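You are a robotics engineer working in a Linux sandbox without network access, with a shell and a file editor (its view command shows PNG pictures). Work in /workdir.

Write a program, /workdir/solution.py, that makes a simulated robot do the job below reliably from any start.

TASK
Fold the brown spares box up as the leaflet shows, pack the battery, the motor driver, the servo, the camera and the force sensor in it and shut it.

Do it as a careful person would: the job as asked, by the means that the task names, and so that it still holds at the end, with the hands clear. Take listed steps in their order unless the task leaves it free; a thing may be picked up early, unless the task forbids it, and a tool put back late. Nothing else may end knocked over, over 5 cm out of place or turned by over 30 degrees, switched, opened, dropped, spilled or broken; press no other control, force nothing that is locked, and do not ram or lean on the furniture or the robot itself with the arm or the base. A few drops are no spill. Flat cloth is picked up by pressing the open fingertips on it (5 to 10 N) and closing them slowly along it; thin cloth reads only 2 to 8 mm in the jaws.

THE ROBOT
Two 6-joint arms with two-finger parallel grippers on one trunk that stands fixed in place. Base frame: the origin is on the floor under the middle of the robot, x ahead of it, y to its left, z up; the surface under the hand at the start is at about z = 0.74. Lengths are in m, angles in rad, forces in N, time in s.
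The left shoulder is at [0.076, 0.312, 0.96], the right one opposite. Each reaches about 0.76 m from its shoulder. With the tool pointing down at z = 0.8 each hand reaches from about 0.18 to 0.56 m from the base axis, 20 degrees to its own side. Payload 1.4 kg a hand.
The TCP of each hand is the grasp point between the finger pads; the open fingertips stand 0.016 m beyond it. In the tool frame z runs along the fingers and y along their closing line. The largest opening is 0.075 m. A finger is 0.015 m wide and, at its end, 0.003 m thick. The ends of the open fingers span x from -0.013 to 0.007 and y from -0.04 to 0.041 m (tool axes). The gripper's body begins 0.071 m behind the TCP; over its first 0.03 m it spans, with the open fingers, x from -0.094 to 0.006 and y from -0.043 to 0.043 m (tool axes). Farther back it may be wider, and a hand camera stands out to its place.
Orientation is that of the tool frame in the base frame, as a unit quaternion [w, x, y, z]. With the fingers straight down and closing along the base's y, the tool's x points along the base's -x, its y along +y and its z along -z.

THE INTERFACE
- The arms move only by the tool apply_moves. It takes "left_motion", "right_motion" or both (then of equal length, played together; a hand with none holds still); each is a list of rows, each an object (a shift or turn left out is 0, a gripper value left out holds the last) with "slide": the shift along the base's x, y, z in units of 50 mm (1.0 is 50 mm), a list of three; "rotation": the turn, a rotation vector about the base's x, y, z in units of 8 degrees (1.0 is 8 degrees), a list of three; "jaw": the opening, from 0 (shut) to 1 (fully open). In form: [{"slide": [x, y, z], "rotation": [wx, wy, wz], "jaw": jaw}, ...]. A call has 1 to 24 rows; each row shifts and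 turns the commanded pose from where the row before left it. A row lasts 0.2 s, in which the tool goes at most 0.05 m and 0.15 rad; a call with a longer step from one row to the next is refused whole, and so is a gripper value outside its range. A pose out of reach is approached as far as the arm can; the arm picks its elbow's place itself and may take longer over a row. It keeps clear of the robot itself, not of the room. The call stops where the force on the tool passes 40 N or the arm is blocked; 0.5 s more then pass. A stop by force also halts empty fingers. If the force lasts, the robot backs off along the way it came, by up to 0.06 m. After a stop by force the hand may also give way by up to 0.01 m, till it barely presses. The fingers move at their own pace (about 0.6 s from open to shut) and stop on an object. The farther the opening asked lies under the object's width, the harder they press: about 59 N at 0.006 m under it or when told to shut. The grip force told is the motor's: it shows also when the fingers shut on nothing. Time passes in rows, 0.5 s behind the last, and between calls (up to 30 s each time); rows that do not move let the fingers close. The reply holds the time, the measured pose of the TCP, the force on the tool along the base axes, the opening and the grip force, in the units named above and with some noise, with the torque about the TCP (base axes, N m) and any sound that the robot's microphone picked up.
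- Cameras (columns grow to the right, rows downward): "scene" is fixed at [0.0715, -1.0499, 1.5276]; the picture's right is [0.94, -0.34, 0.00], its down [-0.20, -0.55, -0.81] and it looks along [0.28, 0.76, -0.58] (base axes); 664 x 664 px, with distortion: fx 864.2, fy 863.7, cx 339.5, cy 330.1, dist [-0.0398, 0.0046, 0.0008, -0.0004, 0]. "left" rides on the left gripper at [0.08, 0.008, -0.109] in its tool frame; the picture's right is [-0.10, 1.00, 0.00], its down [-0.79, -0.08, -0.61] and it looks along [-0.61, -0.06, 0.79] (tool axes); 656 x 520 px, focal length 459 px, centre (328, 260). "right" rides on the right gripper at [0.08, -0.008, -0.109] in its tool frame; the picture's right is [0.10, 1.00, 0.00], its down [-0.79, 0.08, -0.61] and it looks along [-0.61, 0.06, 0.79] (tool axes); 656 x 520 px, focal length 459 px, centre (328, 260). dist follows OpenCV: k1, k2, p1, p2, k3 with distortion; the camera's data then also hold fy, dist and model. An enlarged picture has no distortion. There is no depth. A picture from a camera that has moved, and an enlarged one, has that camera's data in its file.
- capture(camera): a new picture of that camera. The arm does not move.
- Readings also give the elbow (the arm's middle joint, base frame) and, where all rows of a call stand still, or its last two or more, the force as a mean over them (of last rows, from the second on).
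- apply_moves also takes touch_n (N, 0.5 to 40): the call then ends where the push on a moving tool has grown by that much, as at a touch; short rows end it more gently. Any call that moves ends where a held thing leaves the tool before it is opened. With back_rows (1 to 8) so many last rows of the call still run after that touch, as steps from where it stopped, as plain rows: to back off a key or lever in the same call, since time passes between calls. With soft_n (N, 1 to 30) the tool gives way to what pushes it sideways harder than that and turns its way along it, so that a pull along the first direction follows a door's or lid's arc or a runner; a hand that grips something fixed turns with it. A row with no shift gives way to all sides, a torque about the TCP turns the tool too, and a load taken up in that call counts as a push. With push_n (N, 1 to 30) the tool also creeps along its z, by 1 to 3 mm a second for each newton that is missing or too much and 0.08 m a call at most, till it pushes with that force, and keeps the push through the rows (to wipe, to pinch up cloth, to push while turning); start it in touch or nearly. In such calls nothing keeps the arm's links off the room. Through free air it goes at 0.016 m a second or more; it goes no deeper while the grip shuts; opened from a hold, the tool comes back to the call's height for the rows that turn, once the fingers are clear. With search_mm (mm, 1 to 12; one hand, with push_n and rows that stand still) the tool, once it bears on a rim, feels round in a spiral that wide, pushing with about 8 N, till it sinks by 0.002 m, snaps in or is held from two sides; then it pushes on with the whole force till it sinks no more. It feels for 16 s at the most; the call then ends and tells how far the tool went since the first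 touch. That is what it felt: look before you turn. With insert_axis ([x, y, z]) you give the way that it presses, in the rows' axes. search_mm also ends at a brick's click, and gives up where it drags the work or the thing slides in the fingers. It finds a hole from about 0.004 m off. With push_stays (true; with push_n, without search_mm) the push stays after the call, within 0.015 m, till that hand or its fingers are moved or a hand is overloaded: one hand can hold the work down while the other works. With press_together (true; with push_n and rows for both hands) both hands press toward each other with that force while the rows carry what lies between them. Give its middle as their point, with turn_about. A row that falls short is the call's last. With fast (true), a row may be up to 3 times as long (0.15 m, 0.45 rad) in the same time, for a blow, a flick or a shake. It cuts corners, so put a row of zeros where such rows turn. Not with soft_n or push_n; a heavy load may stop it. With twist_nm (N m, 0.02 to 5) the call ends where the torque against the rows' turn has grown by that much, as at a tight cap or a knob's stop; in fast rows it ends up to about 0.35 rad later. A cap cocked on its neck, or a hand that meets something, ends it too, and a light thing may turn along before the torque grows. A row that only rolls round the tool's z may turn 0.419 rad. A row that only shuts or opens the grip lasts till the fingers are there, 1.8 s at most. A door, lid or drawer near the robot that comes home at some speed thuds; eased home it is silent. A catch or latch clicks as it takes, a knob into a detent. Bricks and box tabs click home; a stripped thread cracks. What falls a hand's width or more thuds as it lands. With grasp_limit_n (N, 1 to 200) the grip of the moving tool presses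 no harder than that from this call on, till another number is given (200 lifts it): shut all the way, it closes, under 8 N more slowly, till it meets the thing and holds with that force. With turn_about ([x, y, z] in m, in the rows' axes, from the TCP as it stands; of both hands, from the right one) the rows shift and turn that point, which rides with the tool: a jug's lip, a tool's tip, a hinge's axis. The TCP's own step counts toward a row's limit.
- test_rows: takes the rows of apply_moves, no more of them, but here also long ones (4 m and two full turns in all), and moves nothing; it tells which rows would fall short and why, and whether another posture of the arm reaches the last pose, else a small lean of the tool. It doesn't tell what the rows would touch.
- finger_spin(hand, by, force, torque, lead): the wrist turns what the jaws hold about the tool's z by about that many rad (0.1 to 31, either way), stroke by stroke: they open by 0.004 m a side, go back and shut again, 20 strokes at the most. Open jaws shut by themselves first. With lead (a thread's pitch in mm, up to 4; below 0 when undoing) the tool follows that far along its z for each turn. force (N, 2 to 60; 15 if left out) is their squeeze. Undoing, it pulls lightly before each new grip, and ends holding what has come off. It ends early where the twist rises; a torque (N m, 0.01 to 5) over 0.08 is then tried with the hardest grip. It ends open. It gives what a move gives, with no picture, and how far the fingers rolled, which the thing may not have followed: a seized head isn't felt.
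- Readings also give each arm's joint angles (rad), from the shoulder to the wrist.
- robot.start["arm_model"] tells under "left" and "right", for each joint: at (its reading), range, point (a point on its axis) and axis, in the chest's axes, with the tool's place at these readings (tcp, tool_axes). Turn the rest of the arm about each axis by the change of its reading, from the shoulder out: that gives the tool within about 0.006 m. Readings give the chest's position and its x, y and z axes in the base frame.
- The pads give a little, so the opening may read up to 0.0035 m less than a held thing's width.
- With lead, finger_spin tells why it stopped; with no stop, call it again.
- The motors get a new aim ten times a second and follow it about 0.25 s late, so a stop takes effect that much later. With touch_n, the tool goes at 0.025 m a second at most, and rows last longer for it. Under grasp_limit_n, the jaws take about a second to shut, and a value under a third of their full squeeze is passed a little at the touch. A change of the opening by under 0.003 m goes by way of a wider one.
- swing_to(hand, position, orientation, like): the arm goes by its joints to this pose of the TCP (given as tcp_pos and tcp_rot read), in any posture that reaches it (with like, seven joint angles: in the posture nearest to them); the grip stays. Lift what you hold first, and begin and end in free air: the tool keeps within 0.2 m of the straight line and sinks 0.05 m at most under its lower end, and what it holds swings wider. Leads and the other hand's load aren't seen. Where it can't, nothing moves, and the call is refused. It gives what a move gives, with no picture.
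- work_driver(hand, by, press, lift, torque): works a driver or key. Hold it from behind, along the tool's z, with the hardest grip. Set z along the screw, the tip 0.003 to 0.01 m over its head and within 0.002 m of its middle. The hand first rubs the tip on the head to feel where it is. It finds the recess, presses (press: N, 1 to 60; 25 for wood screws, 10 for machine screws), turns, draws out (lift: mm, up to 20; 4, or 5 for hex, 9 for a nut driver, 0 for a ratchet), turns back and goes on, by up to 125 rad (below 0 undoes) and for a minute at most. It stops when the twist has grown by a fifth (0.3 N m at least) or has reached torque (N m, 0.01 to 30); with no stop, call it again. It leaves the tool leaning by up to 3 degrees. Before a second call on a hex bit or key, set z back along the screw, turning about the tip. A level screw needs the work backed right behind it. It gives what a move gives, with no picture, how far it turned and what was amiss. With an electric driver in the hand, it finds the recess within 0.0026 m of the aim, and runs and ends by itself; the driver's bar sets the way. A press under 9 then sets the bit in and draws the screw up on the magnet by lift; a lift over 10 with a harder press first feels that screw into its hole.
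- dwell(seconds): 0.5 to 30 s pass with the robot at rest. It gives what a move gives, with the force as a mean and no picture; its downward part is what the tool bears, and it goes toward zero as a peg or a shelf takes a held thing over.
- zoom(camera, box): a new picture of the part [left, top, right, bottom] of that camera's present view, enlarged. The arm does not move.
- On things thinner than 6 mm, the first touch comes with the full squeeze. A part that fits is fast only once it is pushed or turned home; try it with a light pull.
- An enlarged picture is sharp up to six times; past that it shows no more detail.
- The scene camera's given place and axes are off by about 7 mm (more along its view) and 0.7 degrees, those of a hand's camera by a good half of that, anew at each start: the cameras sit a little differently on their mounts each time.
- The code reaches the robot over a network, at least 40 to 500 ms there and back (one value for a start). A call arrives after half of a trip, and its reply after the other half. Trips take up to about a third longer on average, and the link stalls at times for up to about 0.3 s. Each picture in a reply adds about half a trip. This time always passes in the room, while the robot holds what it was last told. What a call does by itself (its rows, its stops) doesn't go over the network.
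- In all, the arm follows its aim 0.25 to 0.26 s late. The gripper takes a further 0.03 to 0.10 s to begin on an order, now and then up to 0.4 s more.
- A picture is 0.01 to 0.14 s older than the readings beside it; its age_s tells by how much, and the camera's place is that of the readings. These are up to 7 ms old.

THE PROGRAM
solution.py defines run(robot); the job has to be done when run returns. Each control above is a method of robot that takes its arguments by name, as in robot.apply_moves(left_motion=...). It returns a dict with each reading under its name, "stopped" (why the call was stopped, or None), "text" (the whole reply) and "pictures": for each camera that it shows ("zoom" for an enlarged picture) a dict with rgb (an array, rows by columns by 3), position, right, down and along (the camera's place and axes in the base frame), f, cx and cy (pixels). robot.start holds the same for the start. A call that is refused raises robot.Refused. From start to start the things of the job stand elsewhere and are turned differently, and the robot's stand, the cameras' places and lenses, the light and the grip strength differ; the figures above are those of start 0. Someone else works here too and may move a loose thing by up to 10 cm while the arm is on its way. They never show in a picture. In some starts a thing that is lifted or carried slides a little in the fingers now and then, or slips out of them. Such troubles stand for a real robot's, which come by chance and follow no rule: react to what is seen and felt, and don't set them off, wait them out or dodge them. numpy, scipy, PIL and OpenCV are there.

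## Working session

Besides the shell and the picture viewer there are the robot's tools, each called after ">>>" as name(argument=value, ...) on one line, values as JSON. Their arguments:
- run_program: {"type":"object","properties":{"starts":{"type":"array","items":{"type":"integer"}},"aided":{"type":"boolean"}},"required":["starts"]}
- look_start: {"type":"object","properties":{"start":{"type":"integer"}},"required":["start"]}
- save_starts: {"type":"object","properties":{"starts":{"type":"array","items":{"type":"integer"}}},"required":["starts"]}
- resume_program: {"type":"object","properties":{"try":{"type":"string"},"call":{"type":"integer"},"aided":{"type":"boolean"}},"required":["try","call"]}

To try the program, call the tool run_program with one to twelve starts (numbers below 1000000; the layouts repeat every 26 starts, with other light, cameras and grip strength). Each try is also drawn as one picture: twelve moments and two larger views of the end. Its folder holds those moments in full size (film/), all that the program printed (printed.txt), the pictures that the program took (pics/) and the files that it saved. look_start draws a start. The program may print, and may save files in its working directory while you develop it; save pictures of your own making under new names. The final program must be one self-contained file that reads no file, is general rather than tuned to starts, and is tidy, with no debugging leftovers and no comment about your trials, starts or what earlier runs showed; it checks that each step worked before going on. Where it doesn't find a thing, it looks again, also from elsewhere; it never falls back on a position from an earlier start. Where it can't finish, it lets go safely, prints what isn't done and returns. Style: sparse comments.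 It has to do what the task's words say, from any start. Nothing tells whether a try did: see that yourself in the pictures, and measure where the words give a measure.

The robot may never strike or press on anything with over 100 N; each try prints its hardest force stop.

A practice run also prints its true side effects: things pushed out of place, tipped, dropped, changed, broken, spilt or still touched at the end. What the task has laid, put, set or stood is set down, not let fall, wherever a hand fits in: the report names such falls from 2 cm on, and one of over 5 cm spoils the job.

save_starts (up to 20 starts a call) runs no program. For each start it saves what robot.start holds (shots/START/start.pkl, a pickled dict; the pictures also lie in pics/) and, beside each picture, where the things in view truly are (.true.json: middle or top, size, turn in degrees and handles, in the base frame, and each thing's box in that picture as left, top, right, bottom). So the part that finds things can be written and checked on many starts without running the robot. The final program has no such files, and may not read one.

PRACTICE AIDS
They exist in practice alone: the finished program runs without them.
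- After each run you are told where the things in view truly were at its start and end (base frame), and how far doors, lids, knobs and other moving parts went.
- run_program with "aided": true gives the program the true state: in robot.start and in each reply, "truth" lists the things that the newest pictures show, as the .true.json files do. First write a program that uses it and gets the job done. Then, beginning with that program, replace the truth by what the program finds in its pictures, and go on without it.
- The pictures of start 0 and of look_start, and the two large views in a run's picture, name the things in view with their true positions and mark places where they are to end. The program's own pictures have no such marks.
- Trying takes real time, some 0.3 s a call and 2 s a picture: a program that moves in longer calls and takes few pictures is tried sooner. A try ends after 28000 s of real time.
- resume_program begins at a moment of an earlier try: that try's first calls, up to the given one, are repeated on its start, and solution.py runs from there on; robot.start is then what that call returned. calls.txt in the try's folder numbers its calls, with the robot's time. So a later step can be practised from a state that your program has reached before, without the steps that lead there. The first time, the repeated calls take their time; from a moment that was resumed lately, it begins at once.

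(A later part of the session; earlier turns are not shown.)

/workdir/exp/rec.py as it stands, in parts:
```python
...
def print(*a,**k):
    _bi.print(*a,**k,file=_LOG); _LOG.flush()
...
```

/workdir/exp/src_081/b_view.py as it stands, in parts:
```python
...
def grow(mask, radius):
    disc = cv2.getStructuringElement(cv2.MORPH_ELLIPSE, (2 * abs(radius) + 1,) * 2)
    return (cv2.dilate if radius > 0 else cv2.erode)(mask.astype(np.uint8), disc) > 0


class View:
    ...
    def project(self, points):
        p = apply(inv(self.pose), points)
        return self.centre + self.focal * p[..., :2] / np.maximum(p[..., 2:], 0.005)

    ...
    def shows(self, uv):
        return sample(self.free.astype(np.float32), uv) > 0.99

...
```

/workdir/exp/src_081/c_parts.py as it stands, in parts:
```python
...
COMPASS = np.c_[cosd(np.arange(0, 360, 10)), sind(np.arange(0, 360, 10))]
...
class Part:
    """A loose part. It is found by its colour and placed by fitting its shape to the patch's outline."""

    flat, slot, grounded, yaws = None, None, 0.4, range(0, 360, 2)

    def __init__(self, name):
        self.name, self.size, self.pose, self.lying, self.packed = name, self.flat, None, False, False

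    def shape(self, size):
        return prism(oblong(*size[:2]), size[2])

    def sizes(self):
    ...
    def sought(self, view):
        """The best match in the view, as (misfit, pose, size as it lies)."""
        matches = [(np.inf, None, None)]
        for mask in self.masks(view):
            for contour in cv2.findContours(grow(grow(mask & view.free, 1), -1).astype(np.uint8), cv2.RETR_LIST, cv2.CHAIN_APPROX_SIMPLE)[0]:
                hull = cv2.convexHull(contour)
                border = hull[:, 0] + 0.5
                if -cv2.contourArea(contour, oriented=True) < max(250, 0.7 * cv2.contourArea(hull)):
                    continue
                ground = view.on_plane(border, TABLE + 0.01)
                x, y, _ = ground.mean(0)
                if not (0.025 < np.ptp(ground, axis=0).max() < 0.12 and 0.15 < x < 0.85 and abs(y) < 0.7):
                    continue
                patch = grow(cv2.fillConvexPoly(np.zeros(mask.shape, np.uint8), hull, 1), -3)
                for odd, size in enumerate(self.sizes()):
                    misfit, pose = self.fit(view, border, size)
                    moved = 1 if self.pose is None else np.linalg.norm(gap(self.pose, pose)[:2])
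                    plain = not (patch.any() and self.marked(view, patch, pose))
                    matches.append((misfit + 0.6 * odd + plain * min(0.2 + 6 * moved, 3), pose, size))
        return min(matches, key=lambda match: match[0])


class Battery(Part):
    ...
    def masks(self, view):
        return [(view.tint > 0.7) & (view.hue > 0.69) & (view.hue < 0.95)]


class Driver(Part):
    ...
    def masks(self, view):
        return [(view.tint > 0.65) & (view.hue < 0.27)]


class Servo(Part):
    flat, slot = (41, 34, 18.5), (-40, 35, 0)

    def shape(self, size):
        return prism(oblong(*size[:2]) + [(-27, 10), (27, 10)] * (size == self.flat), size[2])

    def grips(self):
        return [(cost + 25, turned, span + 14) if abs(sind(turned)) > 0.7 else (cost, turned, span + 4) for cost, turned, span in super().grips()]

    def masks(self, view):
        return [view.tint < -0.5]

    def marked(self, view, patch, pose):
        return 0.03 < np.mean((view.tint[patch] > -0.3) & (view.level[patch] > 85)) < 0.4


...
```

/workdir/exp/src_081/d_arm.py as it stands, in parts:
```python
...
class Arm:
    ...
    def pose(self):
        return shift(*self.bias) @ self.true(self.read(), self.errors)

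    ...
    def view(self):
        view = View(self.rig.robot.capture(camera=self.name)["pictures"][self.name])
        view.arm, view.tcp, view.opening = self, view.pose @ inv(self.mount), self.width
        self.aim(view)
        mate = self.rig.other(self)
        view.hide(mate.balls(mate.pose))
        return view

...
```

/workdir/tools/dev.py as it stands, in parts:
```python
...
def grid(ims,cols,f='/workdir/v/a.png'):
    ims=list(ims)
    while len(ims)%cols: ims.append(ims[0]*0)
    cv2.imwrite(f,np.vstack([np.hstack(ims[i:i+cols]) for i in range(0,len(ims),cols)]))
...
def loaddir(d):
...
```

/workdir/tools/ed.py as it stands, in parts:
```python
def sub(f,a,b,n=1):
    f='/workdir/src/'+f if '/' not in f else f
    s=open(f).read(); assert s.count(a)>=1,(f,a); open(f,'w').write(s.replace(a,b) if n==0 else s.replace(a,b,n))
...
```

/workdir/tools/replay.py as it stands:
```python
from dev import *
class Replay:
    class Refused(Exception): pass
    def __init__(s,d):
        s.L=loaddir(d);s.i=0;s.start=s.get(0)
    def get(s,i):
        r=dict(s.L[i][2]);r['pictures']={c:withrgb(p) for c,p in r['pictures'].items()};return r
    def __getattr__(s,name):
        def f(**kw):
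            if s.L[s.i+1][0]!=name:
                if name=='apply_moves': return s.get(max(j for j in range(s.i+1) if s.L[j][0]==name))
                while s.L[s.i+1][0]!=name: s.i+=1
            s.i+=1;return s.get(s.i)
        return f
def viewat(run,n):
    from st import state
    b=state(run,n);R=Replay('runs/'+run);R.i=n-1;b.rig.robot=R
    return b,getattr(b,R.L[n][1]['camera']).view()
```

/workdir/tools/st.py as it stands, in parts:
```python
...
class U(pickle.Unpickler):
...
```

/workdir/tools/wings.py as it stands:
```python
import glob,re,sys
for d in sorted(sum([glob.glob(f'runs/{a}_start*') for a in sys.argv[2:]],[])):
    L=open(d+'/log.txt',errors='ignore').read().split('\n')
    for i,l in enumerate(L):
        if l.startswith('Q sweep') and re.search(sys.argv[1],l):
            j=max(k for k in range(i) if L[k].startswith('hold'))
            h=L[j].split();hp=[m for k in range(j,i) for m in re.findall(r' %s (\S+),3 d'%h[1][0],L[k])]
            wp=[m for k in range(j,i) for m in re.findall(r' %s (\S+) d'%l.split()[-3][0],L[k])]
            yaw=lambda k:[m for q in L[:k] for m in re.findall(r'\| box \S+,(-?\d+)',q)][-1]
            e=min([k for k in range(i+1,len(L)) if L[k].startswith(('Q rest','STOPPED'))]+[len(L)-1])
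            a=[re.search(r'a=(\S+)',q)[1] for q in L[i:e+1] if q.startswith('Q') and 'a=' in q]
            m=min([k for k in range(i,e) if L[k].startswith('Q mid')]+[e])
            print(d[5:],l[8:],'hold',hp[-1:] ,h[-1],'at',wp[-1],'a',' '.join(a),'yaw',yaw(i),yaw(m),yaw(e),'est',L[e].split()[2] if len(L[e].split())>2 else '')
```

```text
truly, at the end (base frame, m): brown spares box middle [0.39, -0.02, 0.741], turned 3.0 degrees; battery middle [0.42, 0.015, 0.752], turned 4.0 degrees; brown spares box inside top [0.389, -0.019, 0.743], turned 3.0 degrees; motor driver middle [0.393, -0.049, 0.752], turned 94.0 degrees; servo middle [0.345, 0.012, 0.753], turned -175.0 degrees; camera middle [0.442, -0.044, 0.753], turned -86.0 degrees; force sensor middle [0.348, -0.051, 0.752], turned 56.0 degrees; brown spares box left front ear middle [0.332, -0.107, 0.766], turned to 89.6 degrees (shut 90.0, open 0.0); brown spares box wall top middle [0.395, -0.104, 0.79], turned to 75.9 degrees (shut 90.0, open 0.0); brown spares box front wall middle [0.395, -0.107, 0.766], turned to 89.6 degrees (shut 90.0, open 0.0); brown spares box inner wall middle [0.394, -0.1, 0.768], turned to 103.0 degrees (shut 90.0, open 0.0); brown spares box lid flap middle [0.394, -0.095, 0.772], turned to 87.6 degrees (shut 90.0, open 0.0); brown spares box left back ear middle [0.32, 0.059, 0.766], turned to 89.6 degrees (shut 90.0, open 0.0); brown spares box back wall middle [0.384, 0.067, 0.766], turned to 87.4 degrees (shut 90.0, open 0.0); brown spares box right back ear middle [0.449, 0.067, 0.766], turned to 89.6 degrees (shut 90.0, open 0.0); brown spares box left side middle [0.298, -0.026, 0.766], turned to 89.1 degrees (shut 90.0, open 0.0)
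truly, parts that move: brown spares box left back ear turns from 90 (shut) to 0 (open) degrees: 0 at the start, -13.4 to 172 on the way, 89.6 at the end; brown spares box left side turns from 90 (shut) to 0 (open) degrees: 0 at the start, 0 to 141 on the way, 89.1 at the end; brown spares box left lid wing turns from 90 (shut) to 0 (open) degrees: 0 at the start, 0 to 172 on the way, 99.2 at the end; brown spares box back wall turns from 90 (shut) to 0 (open) degrees: -0 at the start, -0.6 to 90.5 on the way, 87.4 at the end; brown spares box left front ear turns from 90 (shut) to 0 (open) degrees: -0 at the start, -13.4 to 147.3 on the way, 89.6 at the end; brown spares box lid turns from 90 (shut) to 0 (open) degrees: 0 at the start, -0.2 to 92 on the way, 92 at the end; brown spares box lid flap turns from 90 (shut) to 0 (open) degrees: 0 at the start, 0 to 120.8 on the way, 87.6 at the end; brown spares box front wall turns from 90 (shut) to 0 (open) degrees: -0 at the start, -0.9 to 91.4 on the way, 89.6 at the end

start 30: the program ran to its end; ended at 1242 s after 475 calls; force stops 5, the hardest at 40 N; side effects: none; picture: runs/081_start30/film.png
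truly, at the start (base frame, m): brown spares box middle [0.374, -0.024, 0.741], turned 1.0 degrees; battery middle [0.25, 0.385, 0.749], turned -69.0 degrees; brown spares box inside top [0.374, -0.022, 0.743], turned 1.0 degrees; motor driver middle [0.376, 0.497, 0.749], turned 169.0 degrees; servo middle [0.215, -0.185, 0.75], turned 145.0 degrees; camera middle [0.387, -0.269, 0.75], turned -10.0 degrees; force sensor middle [0.597, 0.242, 0.749], turned -163.0 degrees; brown spares box left side middle [0.258, -0.026, 0.741], turned to 0.0 degrees (shut 90.0, open 0.0); brown spares box left front ear middle [0.261, -0.139, 0.741], turned to -0.0 degrees (shut 90.0, open 0.0); brown spares box left back ear middle [0.256, 0.084, 0.741], turned to 0.0 degrees (shut 90.0, open 0.0); brown spares box front wall middle [0.377, -0.134, 0.741], turned to -0.0 degrees (shut 90.0, open 0.0); brown spares box back wall middle [0.371, 0.087, 0.741], turned to -0.0 degrees (shut 90.0, open 0.0); brown spares box wall top middle [0.377, -0.162, 0.741], turned to -0.0 degrees (shut 90.0, open 0.0); brown spares box inner wall middle [0.378, -0.189, 0.741], turned to 0.0 degrees (shut 90.0, open 0.0); brown spares box left lid wing middle [0.263, 0.193, 0.741], turned to 0.0 degrees (shut 90.0, open 0.0); brown spares box lid flap middle [0.366, 0.294, 0.741], turned to 0.0 degrees (shut 90.0, open 0.0)
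truly, at the end (base frame, m): brown spares box middle [0.376, -0.001, 0.741], turned 1.0 degrees; battery middle [0.406, 0.032, 0.752], turned -179.0 degrees; brown spares box inside top [0.376, 0.001, 0.743], turned 1.0 degrees; motor driver middle [0.376, -0.026, 0.752], turned 90.0 degrees; servo middle [0.332, 0.034, 0.753], turned -179.0 degrees; camera middle [0.425, -0.027, 0.753], turned 1.0 degrees; force sensor middle [0.323, -0.029, 0.752], turned -43.0 degrees; socket middle [0.49, -0.62, 0.974], turned -92.0 degrees; brown spares box left back ear middle [0.31, 0.082, 0.766], turned to 89.7 degrees (shut 90.0, open 0.0); brown spares box wall top middle [0.377, -0.084, 0.79], turned to 76.5 degrees (shut 90.0, open 0.0); brown spares box back wall middle [0.375, 0.087, 0.766], turned to 87.4 degrees (shut 90.0, open 0.0); brown spares box left front ear middle [0.314, -0.085, 0.766], turned to 89.6 degrees (shut 90.0, open 0.0); brown spares box front wall middle [0.377, -0.088, 0.766], turned to 89.6 degrees (shut 90.0, open 0.0); brown spares box lid flap middle [0.377, -0.076, 0.773], turned to 87.8 degrees (shut 90.0, open 0.0); brown spares box inner wall middle [0.377, -0.081, 0.767], turned to 102.4 degrees (shut 90.0, open 0.0); brown spares box lid middle [0.376, 0.006, 0.791], turned to 91.7 degrees (shut 90.0, open 0.0)
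truly, parts that move: brown spares box left side turns from 90 (shut) to 0 (open) degrees: 0 at the start, 0 to 136.3 on the way, 89.1 at the end; brown spares box left front ear turns from 90 (shut) to 0 (open) degrees: -0 at the start, -3.6 to 145.5 on the way, 89.6 at the end; brown spares box left back ear turns from 90 (shut) to 0 (open) degrees: 0 at the start, -3.6 to 172 on the way, 89.7 at the end; brown spares box front wall turns from 90 (shut) to 0 (open) degrees: -0 at the start, -0.9 to 91.2 on the way, 89.6 at the end; brown spares box back wall turns from 90 (shut) to 0 (open) degrees: -0 at the start, -0.3 to 90.8 on the way, 87.4 at the end; brown spares box wall top turns from 90 (shut) to 0 (open) degrees: -0 at the start, -1.4 to 81 on the way, 76.5 at the end; brown spares box inner wall turns from 90 (shut) to 0 (open) degrees: 0 at the start, -0.2 to 121.1 on the way, 102.4 at the end; brown spares box left lid wing turns from 90 (shut) to 0 (open) degrees: 0 at the start, 0 to 172 on the way, 100 at the end

start 32: the program ran to its end; ended at 961 s after 398 calls; force stops 1, the hardest at 40 N; side effects: none; picture: runs/081_start32/film.png
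truly, at the start (base frame, m): brown spares box middle [0.493, -0.056, 0.741], turned 5.0 degrees; battery middle [0.562, 0.362, 0.749], turned 32.0 degrees; brown spares box inside top [0.493, -0.054, 0.743], turned 5.0 degrees; motor driver middle [0.703, 0.38, 0.749], turned 8.0 degrees; servo middle [0.323, -0.168, 0.75], turned 46.0 degrees; camera middle [0.313, -0.285, 0.75], turned -98.0 degrees; force sensor middle [0.356, 0.337, 0.749], turned 55.0 degrees; brown spares box left side middle [0.378, -0.065, 0.741], turned to 0.0 degrees (shut 90.0, open 0.0); brown spares box left back ear middle [0.369, 0.044, 0.741], turned to 0.0 degrees (shut 90.0, open 0.0); brown spares box left front ear middle [0.387, -0.177, 0.741], turned to -0.0 degrees (shut 90.0, open 0.0); brown spares box left lid wing middle [0.369, 0.154, 0.741], turned to 0.0 degrees (shut 90.0, open 0.0); brown spares box lid middle [0.475, 0.16, 0.741], turned to 0.0 degrees (shut 90.0, open 0.0); brown spares box back wall middle [0.484, 0.055, 0.741], turned to -0.0 degrees (shut 90.0, open 0.0); brown spares box lid flap middle [0.466, 0.26, 0.741], turned to 0.0 degrees (shut 90.0, open 0.0); brown spares box front wall middle [0.502, -0.166, 0.741], turned to -0.0 degrees (shut 90.0, open 0.0); brown spares box wall top middle [0.505, -0.193, 0.741], turned to -0.0 degrees (shut 90.0, open 0.0)
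truly, at the end (base frame, m): brown spares box middle [0.404, -0.024, 0.741], turned 0.0 degrees; battery middle [0.44, 0.011, 0.752], turned 0.0 degrees; brown spares box inside top [0.404, -0.023, 0.743], turned 0.0 degrees; motor driver middle [0.411, -0.05, 0.752], turned 1.0 degrees; servo middle [0.363, 0.012, 0.753], turned 1.0 degrees; camera middle [0.457, -0.05, 0.753], turned -89.0 degrees; force sensor middle [0.355, -0.05, 0.752], turned 57.0 degrees; brown spares box wall top middle [0.404, -0.108, 0.79], turned to 78.2 degrees (shut 90.0, open 0.0); brown spares box left front ear middle [0.342, -0.108, 0.766], turned to 89.6 degrees (shut 90.0, open 0.0); brown spares box front wall middle [0.404, -0.111, 0.766], turned to 89.5 degrees (shut 90.0, open 0.0); brown spares box inner wall middle [0.404, -0.104, 0.767], turned to 100.8 degrees (shut 90.0, open 0.0); brown spares box lid flap middle [0.404, -0.099, 0.771], turned to 87.5 degrees (shut 90.0, open 0.0); brown spares box left back ear middle [0.338, 0.059, 0.766], turned to 89.5 degrees (shut 90.0, open 0.0); brown spares box back wall middle [0.403, 0.063, 0.766], turned to 87.4 degrees (shut 90.0, open 0.0); brown spares box left side middle [0.312, -0.025, 0.766], turned to 89.1 degrees (shut 90.0, open 0.0); brown spares box left lid wing middle [0.32, -0.021, 0.772], turned to 99.6 degrees (shut 90.0, open 0.0)
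truly, parts that move: brown spares box left side turns from 90 (shut) to 0 (open) degrees: 0 at the start, 0 to 138 on the way, 89.1 at the end; brown spares box left back ear turns from 90 (shut) to 0 (open) degrees: 0 at the start, -7.1 to 172 on the way, 89.5 at the end; brown spares box left front ear turns from 90 (shut) to 0 (open) degrees: -0 at the start, -7.1 to 144.7 on the way, 89.6 at the end; brown spares box left lid wing turns from 90 (shut) to 0 (open) degrees: 0 at the start, 0 to 172 on the way, 99.6 at the end; brown spares box lid turns from 90 (shut) to 0 (open) degrees: 0 at the start, -0.3 to 92.1 on the way, 92.1 at the end; brown spares box back wall turns from 90 (shut) to 0 (open) degrees: -0 at the start, -0.5 to 90.6 on the way, 87.4 at the end; brown spares box lid flap turns from 90 (shut) to 0 (open) degrees: 0 at the start, 0 to 124.5 on the way, 87.5 at the end; brown spares box front wall turns from 90 (shut) to 0 (open) degrees: -0 at the start, -0.2 to 90.8 on the way, 89.5 at the end

start 35: the program ran to its end; ended at 88 s after 51 calls; force stops 0; side effects: none; picture: runs/081_start35/film.png
truly, at the start (base frame, m): brown spares box middle [0.382, 0.044, 0.741], turned 6.0 degrees; battery middle [0.258, 0.495, 0.749], turned 39.0 degrees; brown spares box inside top [0.381, 0.045, 0.743], turned 6.0 degrees; servo middle [0.228, -0.105, 0.75], turned -87.0 degrees; camera middle [0.234, -0.226, 0.75], turned 179.0 degrees; force sensor middle [0.52, 0.401, 0.749], turned -164.0 degrees; brown spares box left front ear middle [0.279, -0.081, 0.741], turned to -0.0 degrees (shut 90.0, open 0.0); brown spares box left side middle [0.267, 0.031, 0.741], turned to 0.0 degrees (shut 90.0, open 0.0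); brown spares box left lid wing middle [0.252, 0.25, 0.741], turned to 0.0 degrees (shut 90.0, open 0.0); brown spares box lid middle [0.357, 0.259, 0.741], turned to 0.0 degrees (shut 90.0, open 0.0); brown spares box lid flap middle [0.346, 0.359, 0.741], turned to 0.0 degrees (shut 90.0, open 0.0); brown spares box front wall middle [0.394, -0.066, 0.741], turned to -0.0 degrees (shut 90.0, open 0.0); brown spares box wall top middle [0.397, -0.094, 0.741], turned to -0.0 degrees (shut 90.0, open 0.0); brown spares box left back ear middle [0.254, 0.14, 0.741], turned to 0.0 degrees (shut 90.0, open 0.0); brown spares box inner wall middle [0.4, -0.12, 0.741], turned to 0.0 degrees (shut 90.0, open 0.0); brown spares box back wall middle [0.369, 0.154, 0.741], turned to -0.0 degrees (shut 90.0, open 0.0)
truly, at the end (base frame, m): brown spares box middle [0.382, 0.044, 0.741], turned 6.0 degrees; battery middle [0.258, 0.495, 0.749], turned 39.0 degrees; brown spares box inside top [0.381, 0.045, 0.743], turned 6.0 degrees; motor driver middle [0.209, 0.203, 0.749], turned 73.0 degrees; servo middle [0.228, -0.105, 0.75], turned -87.0 degrees; camera middle [0.234, -0.226, 0.75], turned 179.0 degrees; force sensor middle [0.52, 0.401, 0.749], turned -164.0 degrees; brown spares box lid flap middle [0.346, 0.359, 0.741], turned to 0.0 degrees (shut 90.0, open 0.0); brown spares box lid middle [0.357, 0.259, 0.741], turned to 0.0 degrees (shut 90.0, open 0.0); brown spares box left lid wing middle [0.252, 0.25, 0.741], turned to 0.0 degrees (shut 90.0, open 0.0); socket middle [0.49, -0.57, 0.974], turned -92.0 degrees; brown spares box right lid wing middle [0.462, 0.274, 0.741], turned to 0.0 degrees (shut 90.0, open 0.0); brown spares box back wall middle [0.369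, 0.154, 0.741], turned to -0.0 degrees (shut 90.0, open 0.0); brown spares box left back ear middle [0.254, 0.14, 0.741], turned to 0.0 degrees (shut 90.0, open 0.0); brown spares box inner wall middle [0.4, -0.12, 0.741], turned to 0.0 degrees (shut 90.0, open 0.0); brown spares box right back ear middle [0.484, 0.166, 0.741], turned to 0.0 degrees (shut 90.0, open 0.0)
truly, parts that move: brown spares box left front ear turns from 90 (shut) to 0 (open) degrees: -0 at the start, -0 to -0 on the way, -0 at the end; brown spares box left side turns from 90 (shut) to 0 (open) degrees: 0 at the start, 0 to 0 on the way, 0 at the end; brown spares box left lid wing turns from 90 (shut) to 0 (open) degrees: 0 at the start, 0 to 0 on the way, 0 at the end; brown spares box lid turns from 90 (shut) to 0 (open) degrees: 0 at the start, 0 to 0 on the way, 0 at the end; brown spares box lid flap turns from 90 (shut) to 0 (open) degrees: 0 at the start, 0 to 0 on the way, 0 at the end; brown spares box front wall turns from 90 (shut) to 0 (open) degrees: -0 at the start, -0 to -0 on the way, -0 at the end; brown spares box wall top turns from 90 (shut) to 0 (open) degrees: -0 at the start, -0 to -0 on the way, -0 at the end; brown spares box left back ear turns from 90 (shut) to 0 (open) degrees: 0 at the start, 0 to 0 on the way, 0 at the end
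```

```bash
cd /workdir; grep -a -n "STOPPED\|REACH\|^Stopped\|^The box\|Error" runs/081_*/log.txt | sed 's/stopped in row//; s/the force on the tool passed its limit//; s/runs.081_//; s/.log.txt//' | cut -c1-110; W=200 ./sl 081_start35 1 60
```

```text
start30:662:The box is folded, packed and shut.
start32:527:The box is folded, packed and shut.
start35:31:Stopped, as the servo is not to be seen. Not done: find the blank and the parts, fold the tray, fol
start39:222:STOPPED the jaws catch the inner wall's edge
start39:440:STOPPED  18 (left hand): the held thing left the tool; the commanded pose is now the measured one
start39:576:The box is folded, packed and shut.
start40:247:STOPPED  4 (left hand):  at 40 N (the readings are from after the stop); the commanded pose is now
start40:578:The box is folded, packed and shut.
start45:451:STOPPED the box has moved
start45:568:The box is folded, packed and shut.
start46:296:STOPPED  5 (left hand):  at 40 N (the readings are from after the stop); the commanded pose is now
start46:657:STOPPED the box has moved
start46:663:Stopped, as the back wall would not rise. Not done: fold the lid, pack the parts, shut the box.
start52:477:STOPPED  15 (right hand): the held thing left the tool; the commanded pose is now the measured one
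start52:554:The box is folded, packed and shut.
start53:226:REACH the hands cannot both reach the blank
start53:537:STOPPED the box has moved
start53:599:STOPPED the box has moved
start53:659:The box is folded, packed and shut.
start54:440:STOPPED the box has moved
start54:556:The box is folded, packed and shut.
start55:673:The box is folded, packed and shut.
start57:28:STOPPED  7 (right hand):  at 40 N (the readings are from after the stop); the commanded pose is now
start57:547:The box is folded, packed and shut.
#2 t3 l 270,300,955 d 0,-1,-1 F 2,-2,1 w74.9 r 270,-300,955 d -0,-1,0 F 2,-0,1 w74.9 | box 382,44,6
#5 t8 l 370,280,955 d 1,-0,1 F -3,1,-1 w74.9 r 370,-280,955 d 0,0,1 F -2,-1,-1 w74.9 |
#8 t14 l -35,198,90 d -0,1,2 F 1,-1,1 w74.9 r -68,-100,90 d 0,1,0 F -3,-2,0 w74.9 |
#11 t19 l 22,163,120 d 0,-0,-0 F -1,1,-0 w52.2 r -12,-135,120 d 0,0,-2 F 2,1,-2 w52.0 |
#14 t25 l 28,221,110 d 1,-0,-0 F 2,-1,1 w74.8 r -5,-78,110 d 1,-1,-1 F 4,2,1 w75.1 |
#17 t40 l 65,227,215 d -0,-1,-2 F 2,-1,0 w74.8 r -9,-328,215 d -0,1,-1 F 2,-0,1 w75.1 |
#20 t44 l 5,235,215 d 1,0,-1 F -2,-0,-1 w74.8 r -68,-321,215 d -0,-1,-1 F -4,2,-2 w75.1 |
#23 t48 l -111,270,215 d -1,-1,0 F 1,1,2 w74.8 r -190,-325,215 d 0,-0,-1 F 0,0,0 w75.1 |
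#26 t52 l 114,220,215 d -1,-1,0 F -4,1,-2 w74.8 r 41,-335,215 d -2,0,2 F -4,1,-2 w75.1 |
#29 t56 l 114,220,215 d -0,0,-1 F 4,-1,2 w74.8 r 41,-335,215 d -43,7,-10 F -6,1,3 w75.1 |
#32 t59 l 104,141,215 d 0,-0,0 F 3,-2,1 w74.8 r 51,-256,215 d 38,-9,9 F -5,-1,-2 w75.1 |
#35 t64 l 5,235,215 d 1,-0,-0 F 3,-2,1 w74.8 r -68,-321,215 d 5,1,-0 F 2,0,2 w75.1 |
#38 t68 l -111,270,215 d 0,0,-1 F 1,-0,2 w74.8 r -190,-325,215 d 4,2,1 F 1,-1,2 w75.1 |
#41 t72 l -81,266,215 d -0,1,-0 F -3,-1,-2 w74.8 r -160,-329,215 d 3,-1,0 F -1,1,-1 w75.1 |
#44 t77 l 15,233,215 d -0,1,0 F -3,3,-2 w74.8 r -59,-322,215 d 3,1,0 F -4,-0,-1 w75.1 |
Stopped, as the servo is not to be seen. Not done: find the blank and the parts, fold the tray, fold the lid, pack the parts, shut the box.
#47 t79 l 15,233,215 d 0,1,0 F -3,1,-1 w74.8 r -59,-322,215 d 3,1,0 F -3,-0,-0 w75.1 |
#48 t80 l 15,233,215 d 1,-0,1 F -3,2,-2 w74.8 |
#49 t81 r -59,-322,215 d 3,1,0 F 2,0,1 w75.1 |
```

```bash
cd /workdir && ./py - <<'E'
import sys;sys.path.insert(0,'tools')
from replay import *
ims=[]
for n in (4,7,19,22,25,43):
    b,v=viewat('081_start35',n)
    p=b.parts[2];p.pose=None
    uv=v.project(np.array([0.228,-0.105,0.755]))
    print(n,v.arm.name,uv.round(),p.sought(v)[0])
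    if 0<uv[0]<650 and 0<uv[1]<515:
        x,y=uv.astype(int);print('  tint',np.percentile(v.tint[max(0,y-30):y+30,max(0,x-30):x+30],[5,20,35,50,80]).round(2))
    im=np.clip(v.rgb*1.2,0,255).astype(np.uint8)[:,:,::-1].copy()
    m=p.masks(v)[0];im[m&~grow(m,-1)]=(0,255,0);ims.append(cv2.resize(im,None,fx=.75,fy=.75))
grid(ims,3)
E
```

```text
4 right [643.  19.] 5.457119320592932
  tint [-1.25 -1.13 -1.06 -0.14  0.01]
7 right [565. 207.] inf
  tint [-1.21 -1.04 -0.59 -0.02  0.01]
19 right [ 1437. -1233.] inf
22 right [ 111. -511.] 6.558809778343763
25 right [ 139. -455.] inf
43 right [640.  13.] 2.042076833429397
  tint [-1.15 -1.14 -1.12 -0.64 -0.03]
```

View /workdir/v/a.png

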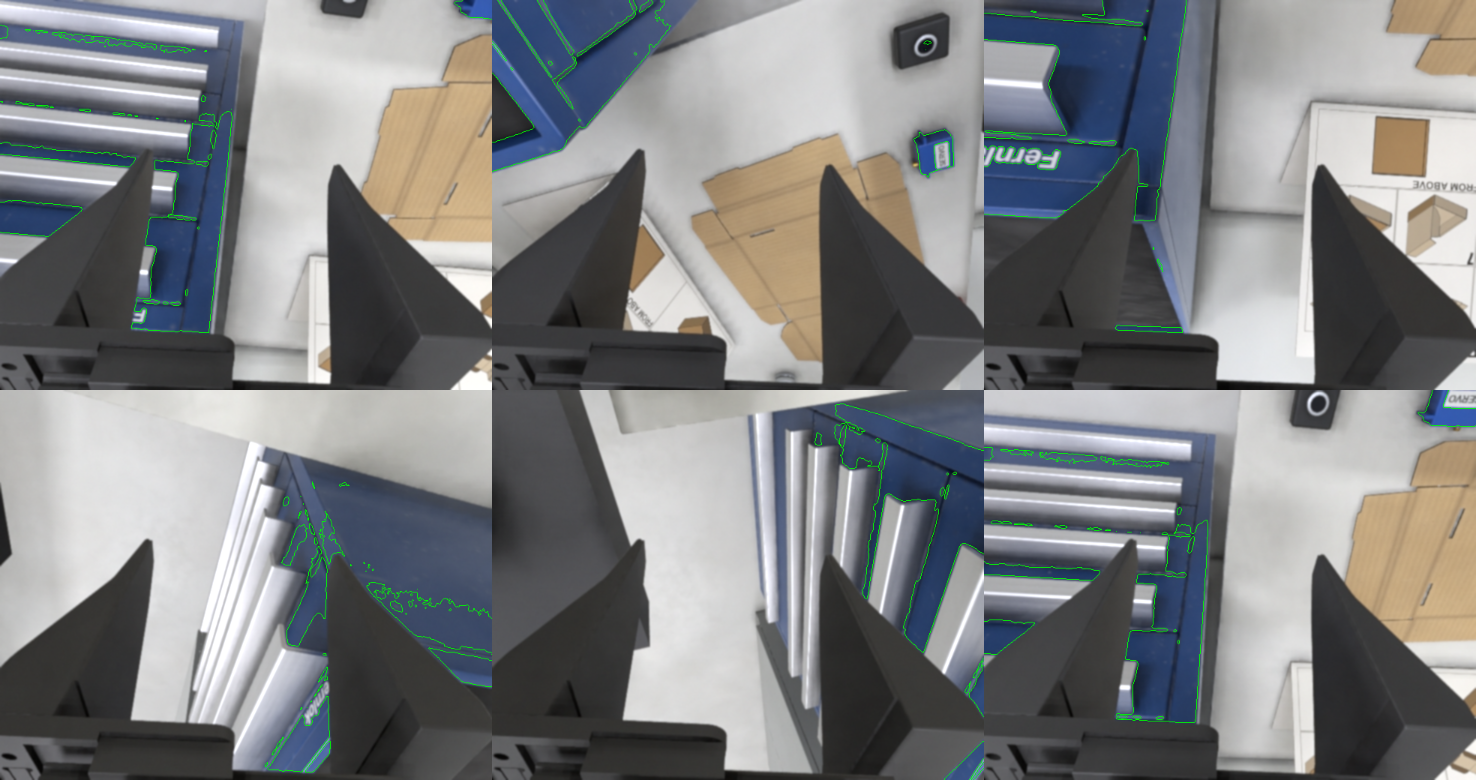

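```bash
cd /workdir && ./py - <<'E'
import sys;sys.path.insert(0,'tools')
from replay import *
b,v=viewat('081_start35',7)
p=b.parts[2];mask=p.masks(v)[0]
for c in cv2.findContours(grow(grow(mask & v.free, 1), -1).astype(np.uint8), cv2.RETR_LIST, cv2.CHAIN_APPROX_SIMPLE)[0]:
    if c[:,0,0].min()>500: print(c[:,0].mean(0),cv2.contourArea(c,oriented=True),cv2.contourArea(cv2.convexHull(c)))
im=np.clip(v.rgb*np.where(v.free,1.2,0.6)[...,None],0,255).astype(np.uint8)[:,:,::-1].copy()
a=cv2.resize(im[150:260,530:640],None,fx=4,fy=4);m=cv2.resize((mask[150:260,530:640]*255).astype(np.uint8),None,fx=4,fy=4)
# coverage
xs=np.arange(0.18,0.76,0.01);ys=np.arange(-0.52,0.62,0.01)
G=np.array([[(x,y,0.75) for y in ys[::-1]] for x in xs[::-1]]);cov=np.zeros(G.shape[:2])
L=loaddir('runs/081_start35')
for n in range(3,47):
    if L[n][0]=='capture':
        b,v=viewat('081_start35',n)
        ok=np.ones(cov.shape,bool)
        for d in ((.02,.02),(-.02,.02),(.02,-.02),(-.02,-.02)): ok&=v.shows(v.project(G+(*d,0)))
        cov+=ok
    if n in (16,46):
        print(n);print('\n'.join(f'{x:.2f} '+''.join(str(min(9,int(c))) if c else '.' for c in row) for x,row in list(zip(xs[::-1],cov))[::-3][::-1]))
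cv2.imwrite('v/a.png',np.hstack([a,np.dstack([m]*3)]))
E
```

```text
[598.5 225. ] 0.0 0.0
[586.4468 201.2128] -1701.0 2656.0
[578.  66.] 0.0 0.0
[580.3571  56.3571] -29.5 34.5
16
0.75 ......................1............................................................................................
0.72 .........................1.........................................................................................
0.69 ...........................11..............1......1..............................1.................................
0.66 ........................1.1.112.1.1..1.11211.1.......11...........................111..............................
0.63 .......................11111111222111222221111..........11.....................11112222221111111111111.............
0.60 ........................1111111122333222211111.............22211111............1111122222222111111111..............
0.57 ......11................111111222233333311111.............1223333321111.........111112222222222111111..............
0.54 .....111111111...........111222222233343332211111.....11222222233344441....1.....1111122333222222111...............
0.51 ....111111111111111......11112222233566533322111..11111222233323455544443321......122233333322221111...............
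0.48 ...1111211111111111111111.1111222334565544333333111123333333346444455444432111221113222333333221111................
0.45 ..1111112221111111111111112222222254455555444343333344443334443545455555554222222222333333333311111...............1
0.42 .........11111...1111111111222223455566665544433334444455556544455666655543322222222334333333221111............1111
0.39 ..........1111111..........111111335556665444433333444456664444445566666542222222223443333221111111.........1111111
0.36 ...........111111111...1...112322243445553344213432342333121111122234444232233113322322222211111111..11..111111111.
0.33 ............11111111111111111122333455554444333222222221...111111222334422222233333322222211111111111111111111111..
0.30 .............11111111111122222222222344333333332222222.......222222212222222112222222222211111111111111111111111...
0.27 ..................1112222222222222222233333333322211....11111111111111111223333332222221111111111111111............
0.24 ........111111111111111111.............1111111222233222211111111.....11111111111111111.............................
0.21 111111..................................1111122222222221111111.1111111111111111111111..............................
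0.18 ......................................111111111...11111112222222222211111..........................................
46
0.75 ...112222222222221111122221444555556666555555322222244334444334444444433333322244444444555555444444322211111....111
0.72 1....1222222222323321112132355565556666655554322222223445545566555553334333311124444455555555554444321111111.111111
0.69 1111112122222222332333322235666666666666556544333343333346776666654555433322122336555566666666666552222221111111111
0.66 1111111123333222223333335454678676766767785545333433355444467775666654433333223334776566666655555533333221111111333
0.63 2221111112233333333433476667777888778988875555444444444566544577765554443332112334477778766666667766553222222333333
0.60 2222222222122333333334457777777899999888655555444444455556677765666443333331122334447777888777777766642222333333331
0.57 1112223322223344443333336788899999999998666654444445667766798777788755543332222244444777899999877777533333334444322
0.54 .111223333333333333333333556888889999998787755555567777888777756667899765555333335555788999999999765344444444442222
0.51 .111333333433333333222333466699889999999777554444577666766687767788878998986444434676799999999998766333333333322233
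0.48 ...2223422222333332222233245668878999999886666776666787777777999977887789754456654587679888998977553333333343333322
0.45 ..12222344422222333333334456777877999999998876877777888877799999998988888864444455557778877888665553322222222111123
0.42 ..11111123333311122233333346677788999999999888777788888999999888999999988755444455557787887787755553222222111123333
0.39 ..11111112333333311112333335556657899999987777767668899999999999999999999865555555568877786646555553333222223333332
0.36 .111111111233333334423353335567765978899866875489867867775543333555577775666775577667666666445555554455444433333321
0.33 1111111111123344444444455555445577689999888877666555555422233333344345664445567777776666654544444444444455555554322
0.30 1111111111112333333333344555555565557887777766545555553222222444443323344444335666666666544354444444443333333332111
0.27 1111111111111111112223444555555665555677777776656644322233333333332222222556666776666664443345444333322111111111111
0.24 .111111122222222222223333322223322122234433333443465555533333333211223333223333333344422211223222222222221111111111
0.21 1112221111111111222211121112233222112223333334444555544333445534433233333333333333334222111222322222222222222111111
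0.18 ....1111111.1111111111111122232222211233343333322344445556664455555544333111111111222221111222222222111111111111111
```

View /workdir/v/a.png

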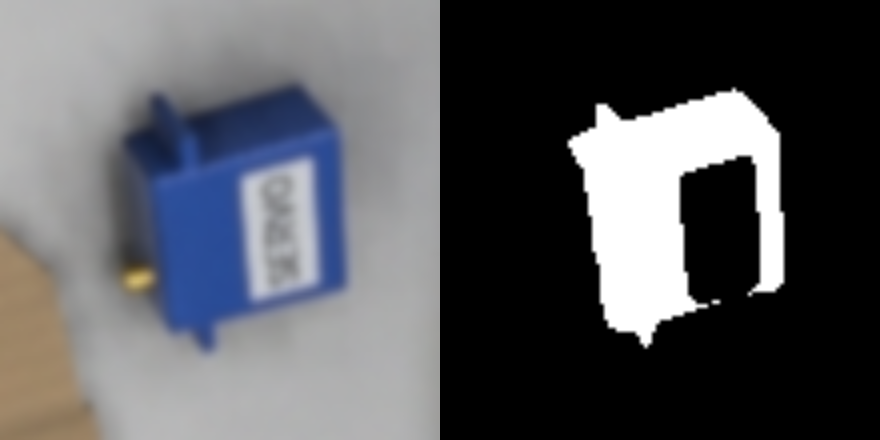

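```bash
cd /workdir && ./py - <<'E'
import sys;sys.path.insert(0,'tools')
from ed import *
sub('c_parts.py','max(250, 0.7 * cv2.contourArea(hull))','max(250, self.solid * cv2.contourArea(hull))')
sub('c_parts.py','flat, slot, grounded, yaws = None, None, 0.4, range(0, 360, 2)','flat, slot, solid, grounded, yaws = None, None, 0.7, 0.4, range(0, 360, 2)')
sub('c_parts.py','flat, slot = (41, 34, 18.5), (-40, 35, 0)','flat, slot, solid = (41, 34, 18.5), (-40, 35, 0), 0.5')
E
cat > tools/det.py <<'E'
import sys
from replay import *
from replay import Replay as RP
from st import U
import io,collections
cnt=collections.Counter()
for run in sys.argv[2:]:
    R=RP('runs/'+run);S=pickle.load(open(f'runs/{run}/states.pkl','rb'))
    k=min([c for c in S if c>16],default=None)
    if k is None: continue
    b=U(io.BytesIO(S[k])).load();b.rig.robot=R
    T={}
    for n,(name,kw,r) in enumerate(R.L[:int(sys.argv[1])]):
        if name in('apply_moves','start'): b.rig.readings.update(r)
        if name!='capture' or kw['camera']=='scene': continue
        R.i=n-1;v=getattr(b,kw['camera']).view()
        T={t['name']:t for t in r['truth']}
        for p in b.parts:
            p.pose=None;m,pose,size=p.sought(v);t=T.get(p.name)
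            if m<1.9 and (t is None or np.linalg.norm(pose[:2,3]-t['centre'][:2])>0.03): print('FP',run,n,p.name,round(m,2),pose[:2,3].round(2),t and t['centre'])
            if t and t['centre'][2]<0.753:
                c=np.array(t['centre'])
                if v.shows(v.project(c+np.insert(COMPASS[::3]*0.03,2,0,axis=1))).all():
                    cnt[p.name,m<1.9]+=1
                    if m>=1.9: print('miss',run,n,p.name,round(m,2),v.project(c).round(),round(np.linalg.norm(c-v.pose[:3,3]),2))
print(sorted(cnt.items()))
E
(ls runs | grep "^080_\|^078" | xargs ./py tools/det.py 22 > /tmp/a.txt &  ls runs | grep "^079_\|^081" | xargs ./py tools/det.py 22; wait; cat /tmp/a.txt) 2>&1 | cut -c1-330; W=200 ./sl 081_start46 590 665
```

```text
miss 081_start30 3 force sensor 5.36 [296. 352.] 0.53
miss 081_start35 13 force sensor 5.08 [293. 424.] 0.65
miss 081_start39 16 servo inf [398. 371.] 0.41
miss 081_start40 13 force sensor 5.19 [356. 419.] 0.66
[(('battery', np.True_), 39), (('camera', np.True_), 41), (('force sensor', np.False_), 3), (('force sensor', np.True_), 23), (('motor driver', np.True_), 27), (('servo', False), 1), (('servo', np.True_), 26)]
miss 078_start4 2 force sensor 4.92 [301. 350.] 0.53
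miss 078_start9 12 force sensor 4.85 [285. 422.] 0.65
miss 080_start13 15 servo inf [391. 364.] 0.42
miss 080_start14 11 force sensor inf [314. 334.] 0.41
miss 080_start16 11 force sensor 2.85 [306. 328.] 0.4
miss 080_start20 15 servo inf [271. 361.] 0.38
miss 080_start24 8 force sensor 6.21 [343. 405.] 0.38
miss 080_start24 17 force sensor 5.11 [177. 118.] 0.41
[(('battery', np.True_), 38), (('camera', np.True_), 37), (('force sensor', np.False_), 6), (('force sensor', np.True_), 24), (('motor driver', np.True_), 41), (('servo', False), 2), (('servo', np.True_), 37)]
#414 t950 l -14,263,145 d -2,-0,-2 F 3,-1,0 w74.7 | box 395,-19,1 flap=30 lid=28 bw=74
#415 t952 l -14,263,195 d -0,-0,-2 F -0,-1,-2 w74.7 | lbe=88 bw=21
#416 t953 r -3,-20,43 d -1,0,-1 F 1,1,-2 w75.1 | box 394,-20,1
#418 t962 l -63,130,91 d -1,-2,1 F 1,-0,1 w74.7 |
  #419 fit 284/366 box 382,-22,0.1 bw=22~1(21) lid=27~1(28) flap=36~8(30) lbe=71~0(88)
hold right 8 0.036 6 14 75
#421 t976 r 0,-18,43 d -0,-0,2 F 0,0,1 w75.1 |
  #422 fit 118/151 box 384,-23,-0.2 flap=36~8(30) lbe=71~0(88)
#423 t979 r 0,-18,3 d -4,-1,-0 F -2,-4,26 w74.9 |
#424 t982 l -14,240,207 d 0,-0,-1 F 3,0,-0 w74.7 |
  #425 fit 184/245 box 380,-18,0.1 bw=21~1(21) lid=26~1(28) flap=118~2(30) lbe=71~0(88)
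#426 t986 l -14,241,161 d 1,-1,1 F 1,-1,0 w2.0 | flap=38 lid=25
#427 t988 l -14,190,206 d 3,-5,1 F -1,-0,-6 w1.7 | box 394,-20,0 flap=26 lid=21
#428 t989 l -14,150,224 d 3,-4,-0 F -3,1,-9 w1.7 | box 394,-19,0 flap=16 bw=56
#429 t990 l -14,106,233 d 2,-2,1 F -3,3,-11 w1.7 | flap=8 bw=67
#430 t992 l -14,61,234 d 2,2,1 F -3,6,-10 w2.2 | flap=-0 bw=78
#432 t997 l -14,263,145 d -1,1,1 F -2,-0,-0 w74.8 | box 394,-19,1 flap=31
#433 t999 l -14,263,195 d 0,0,-2 F -1,1,-1 w74.8 | bw=24
#434 t1000 r 7,-26,43 d -1,0,-2 F -0,1,-2 w74.8 | box 393,-19,0 lid=22
#436 t1009 l -63,129,91 d 0,-1,2 F -0,-0,0 w74.8 |
  #437 fit 286/369 box 383,-21,-0.1 bw=24~1(24) lid=22~1(22) flap=36~8(31) lbe=71~0(88)
hold right 8 0.036 6 14 75
#439 t1023 r 0,-18,43 d 0,-1,-0 F -1,-0,2 w74.8 |
  #440 fit 117/141 box 385,-23,-0.5 flap=36~8(31) lbe=71~0(88)
#441 t1026 r 0,-18,3 d -4,-0,-1 F -1,-5,27 w74.8 |
#442 t1028 l -14,246,203 d -1,2,0 F -1,1,-1 w74.8 |
  #443 fit 186/249 box 379,-17,-0.3 bw=25~1(24) lid=20~1(22) flap=118~2(31) lbe=71~0(88)
#444 t1033 l -14,247,158 d -0,-2,-0 F 2,-0,1 w2.0 | flap=38 lid=19
#445 t1035 l -14,190,206 d 1,-6,1 F -3,-0,-7 w2.0 | box 394,-18,0 flap=26
#446 t1036 l -14,150,224 d 3,-5,-0 F -2,1,-11 w2.0 | flap=16 bw=59
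#447 t1038 l -14,106,233 d 2,-2,-0 F -5,5,-12 w2.0 | box 394,-17,0 flap=8 bw=69
#448 t1039 l -14,61,234 d 1,2,1 F -5,8,-12 w2.0 | box 395,-17,0/tilt1 flap=0 bw=79
#450 t1044 l -14,263,145 d 2,0,0 F -3,-1,-1 w74.9 | box 394,-17,0 flap=30 lid=21
#451 t1046 l -14,263,195 d 1,0,-1 F -1,0,-2 w74.9 | bw=26
#452 t1048 r 8,-27,43 d -0,2,-2 F -1,-1,-2 w75.2 |
#454 t1057 l -63,129,91 d 0,-1,1 F -0,1,3 w74.9 |
  #455 fit 281/364 box 384,-19,-0.6 bw=26~1(26) lid=22~1(22) flap=36~8(30) lbe=71~0(89)
hold right 8 0.035 6 14 75
#457 t1070 r 0,-18,43 d -1,-1,1 F 1,0,1 w75.2 |
  #458 fit 113/144 box 385,-23,-0.9 flap=36~8(30) lbe=71~0(89)
#459 t1074 r 0,-18,3 d -4,-1,-1 F -3,-5,26 w75.1 |
#460 t1076 l -14,239,210 d -0,-0,-1 F -2,1,-2 w74.9 |
  #461 fit 186/259 box 376,-13,-1.0 bw=28~1(26) lid=19~1(22) flap=121~3(30) lbe=71~0(89)
STOPPED the box has moved
#462 t1080 l -14,239,210 d -0,-0,-1 F 0,-0,-0 w74.9 r 0,-18,120 d 1,-1,-3 F -0,-1,-2 w75.2 | box 392,-18,-1
#463 t1081 l -14,239,210 d -0,-0,-1 F -0,1,-1 w74.9 |
#464 t1082 r 0,-18,120 d 1,-1,-2 F -0,-0,-2 w75.2 |
#465 t1084 r -19,-116,131 d 0,1,-0 F -2,-2,-0 w75.2 |
  #466 fit 224/253 box 384,-19,-1.1 flap=36~8(30) lbe=71~0(89)
Stopped, as the back wall would not rise. Not done: fold the lid, pack the parts, shut the box.
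#467 t1086 l -14,234,210 d 0,-0,-1 F 0,-1,-0 w74.9 r -17,-119,132 d 0,1,-0 F -1,-2,-0 w75.2 |
#468 t1087 l -14,234,210 d 0,-0,-1 F 0,0,-0 w74.9 |
```

```bash
cd /workdir && W=170 ./sl 081_start46 535 591; python3 tools/wings.py 'flap' 081 | cut -c1-200
```

```text
  #379 fit 94/113 box 387,-16,0.4
#380 t879 l 0,305,2 d -0,1,-3 F -1,-2,15 w74.4 | box 393,-15,0
#381 t880 l 0,305,2 d -1,2,-4 F 1,-2,23 w74.3 |
#382 t881 l 0,305,2 d -1,1,-3 F 2,2,22 w65.8 | box 393,-12,1
Q pry flap left 30 36 0
Q bite a=0 r-2 w66 F2,22 toe41,-5 d1,-3 box0
#383 t888 l 0,296,17 d -2,7,-3 F -2,7,13 w31.4 | box 393,-22,1 flap=44
Q roll a=44 r38 w31 F7,13 toe18,22 d7,-3 box-10
#384 t891 l 0,333,40 d -1,0,-2 F 0,0,-1 w75.1 | box 393,-23,1 flap=16
  #385 fit 82/89 box 390,-24,0.6 flap=12~1(16)
Q rest 12 a=16 r1 w75 F0,-1 toe73,39 d0,-2 box-11
hold right 1 0.042 1 18 75
#386 t898 r -55,155,43 d -1,-2,1 F 0,-0,1 w75.0 |
  #387 fit 138/167 box 384,-26,-0.2
#388 t901 r -55,155,3 d 0,-3,-2 F -3,-3,24 w74.7 |
#389 t903 l 2,310,35 d -0,1,0 F -0,1,1 w75.1 |
  #390 fit 95/113 box 387,-26,0.4
Q sweep flap left 12 -4
Q land a=16 r-3 w75 F1,1 toe51,30 d1,0 box0
#391 t908 l 0,285,32 d -2,-3,-0 F -1,5,-1 w23.9 | flap=97
Q mid 95 a=97 r-4 w24 F5,-1 toe-4,29 d-3,-0 box0
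#392 t909 l 0,273,28 d -2,-2,-1 F -1,4,2 w23.9 | flap=120
Q over 120 a=120 r-4 w24 F4,1 toe-15,25 d-2,-1 box0
#393 t911 l 0,273,28 d -2,-2,-1 F -3,4,0 w23.9 |
Q press 1 a=120 r-4 w24 F4,0 toe-15,25 d-2,-1 box0
#394 t915 l 0,302,69 d -0,2,-3 F 1,0,-1 w75.1 | flap=66
  #395 fit 89/134 box 386,-26,0.2 flap=65~1(66) rbe=88~10(89) rw=98~1(100) lbe=71~10(72) lw=102~10(100)
Q rest 68 a=66 r-4 w75 F0,-1 toe43,61 d2,-3 box0
#396 t918 l -67,305,95 d -1,-1,-2 F 2,0,-1 w75.1 | box 394,-23,1
  #397 fit 212/240 box 385,-25,0.3 flap=62~1(66)
hold right 8 0.037 6 14 75
#398 t922 r -55,155,43 d 1,-1,-3 F -0,-1,-2 w75.0 | box 393,-24,1
#399 t924 r 0,-18,43 d -0,0,1 F -0,-0,1 w75.0 |
  #400 fit 201/222 box 384,-28,0.6
#401 t927 r 0,-18,3 d -4,-1,-0 F -2,-3,26 w75.0 |
#402 t929 l -14,305,66 d -1,0,-0 F -3,-1,0 w75.1 |
  #403 fit 177/223 box 386,-26,0.7 flap=64~1(66)
#404 t933 l -14,305,21 d 0,1,0 F -1,-1,0 w2.1 | flap=70
#405 t935 l -14,297,66 d 1,2,-2 F -1,-2,-3 w2.1 | box 393,-23,1 flap=67 lid=6
#406 t936 l -14,279,108 d 1,2,-1 F 3,-2,-4 w2.1 | box 394,-23,1 flap=63 lid=14
#407 t937 l -14,257,147 d 2,-2,-1 F -0,-2,-7 w2.1 | box 394,-23,0 flap=48 lid=29
#408 t939 l -14,227,180 d 1,-5,0 F -2,-1,-8 w2.1 | box 394,-22,1/tilt2 flap=33 lid=40
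#409 t940 l -14,190,206 d 1,-2,-1 F -3,1,-9 w2.1 | box 394,-21,1/tilt4 flap=23 lid=49
#410 t942 l -14,150,224 d 1,2,-1 F -2,3,-10 w2.1 | box 394,-21,0/tilt6 flap=13 lid=57
#411 t943 l -14,106,233 d 1,7,-1 F -3,6,-10 w2.1 | box 395,-21,0/tilt8 flap=4 lid=65
#412 t945 l -14,61,234 d 0,12,-0 F -4,10,-12 w2.1 |/tilt9 flap=-6 lid=71 iw=105 wt=74 ls=88
#414 t950 l -14,263,145 d -2,-0,-2 F 3,-1,0 w74.7 | box 395,-19,1 flap=30 lid=28 bw=74
#415 t952 l -14,263,195 d -0,-0,-2 F -0,-1,-2 w74.7 | lbe=88 bw=21
081_start30 flap left 12 -4 hold ['-55,155'] 75 at 21,306,35 a 16 98 120 123 68 yaw 0 0 0 est 68
081_start32 flap left 13 -4 hold ['-55,155'] 75 at 27,308,35 a 17 99 121 124 68 yaw 0 0 0 est 68
081_start39 flap left 12 -4 hold ['-55,155'] 75 at 28,306,35 a 16 98 124 126 69 yaw 3 2 2 est 68
081_start40 flap left 15 -16 hold ['-55,155'] 75 at -0,307,35 a 18 97 119 122 66 yaw 0 0 0 est 68
081_start45 flap left 24 -4 hold ['-55,155'] 75 at 25,305,40 a 28 103 123 125 69 yaw -3 -3 -3 est 68
081_start46 flap left 12 -4 hold ['-55,155'] 75 at 2,310,35 a 16 97 120 120 66 yaw 1 1 1 est 68
081_start52 flap left 14 -4 hold ['-55,155'] 75 at 46,308,35 a 16 101 120 123 66 yaw 0 0 0 est 68
081_start53 flap left 14 -4 hold ['-20,155'] 75 at -4,309,35 a 17 95 117 120 65 yaw -1 -1 -1 est 68
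081_start54 flap left 12 -4 hold ['-20,155'] 75 at 1,311,35 a 16 93 117 121 65 yaw 2 2 2 est 68
081_start55 flap left 13 -4 hold ['-55,155'] 75 at 24,308,35 a 17 99 120 121 66 yaw 3 3 3 est 68
081_start57 flap right 16 -4 hold ['55,155'] 75 at -47,308,35 a 18 101 124 125 68 yaw -174 -173 -173 est 68
```

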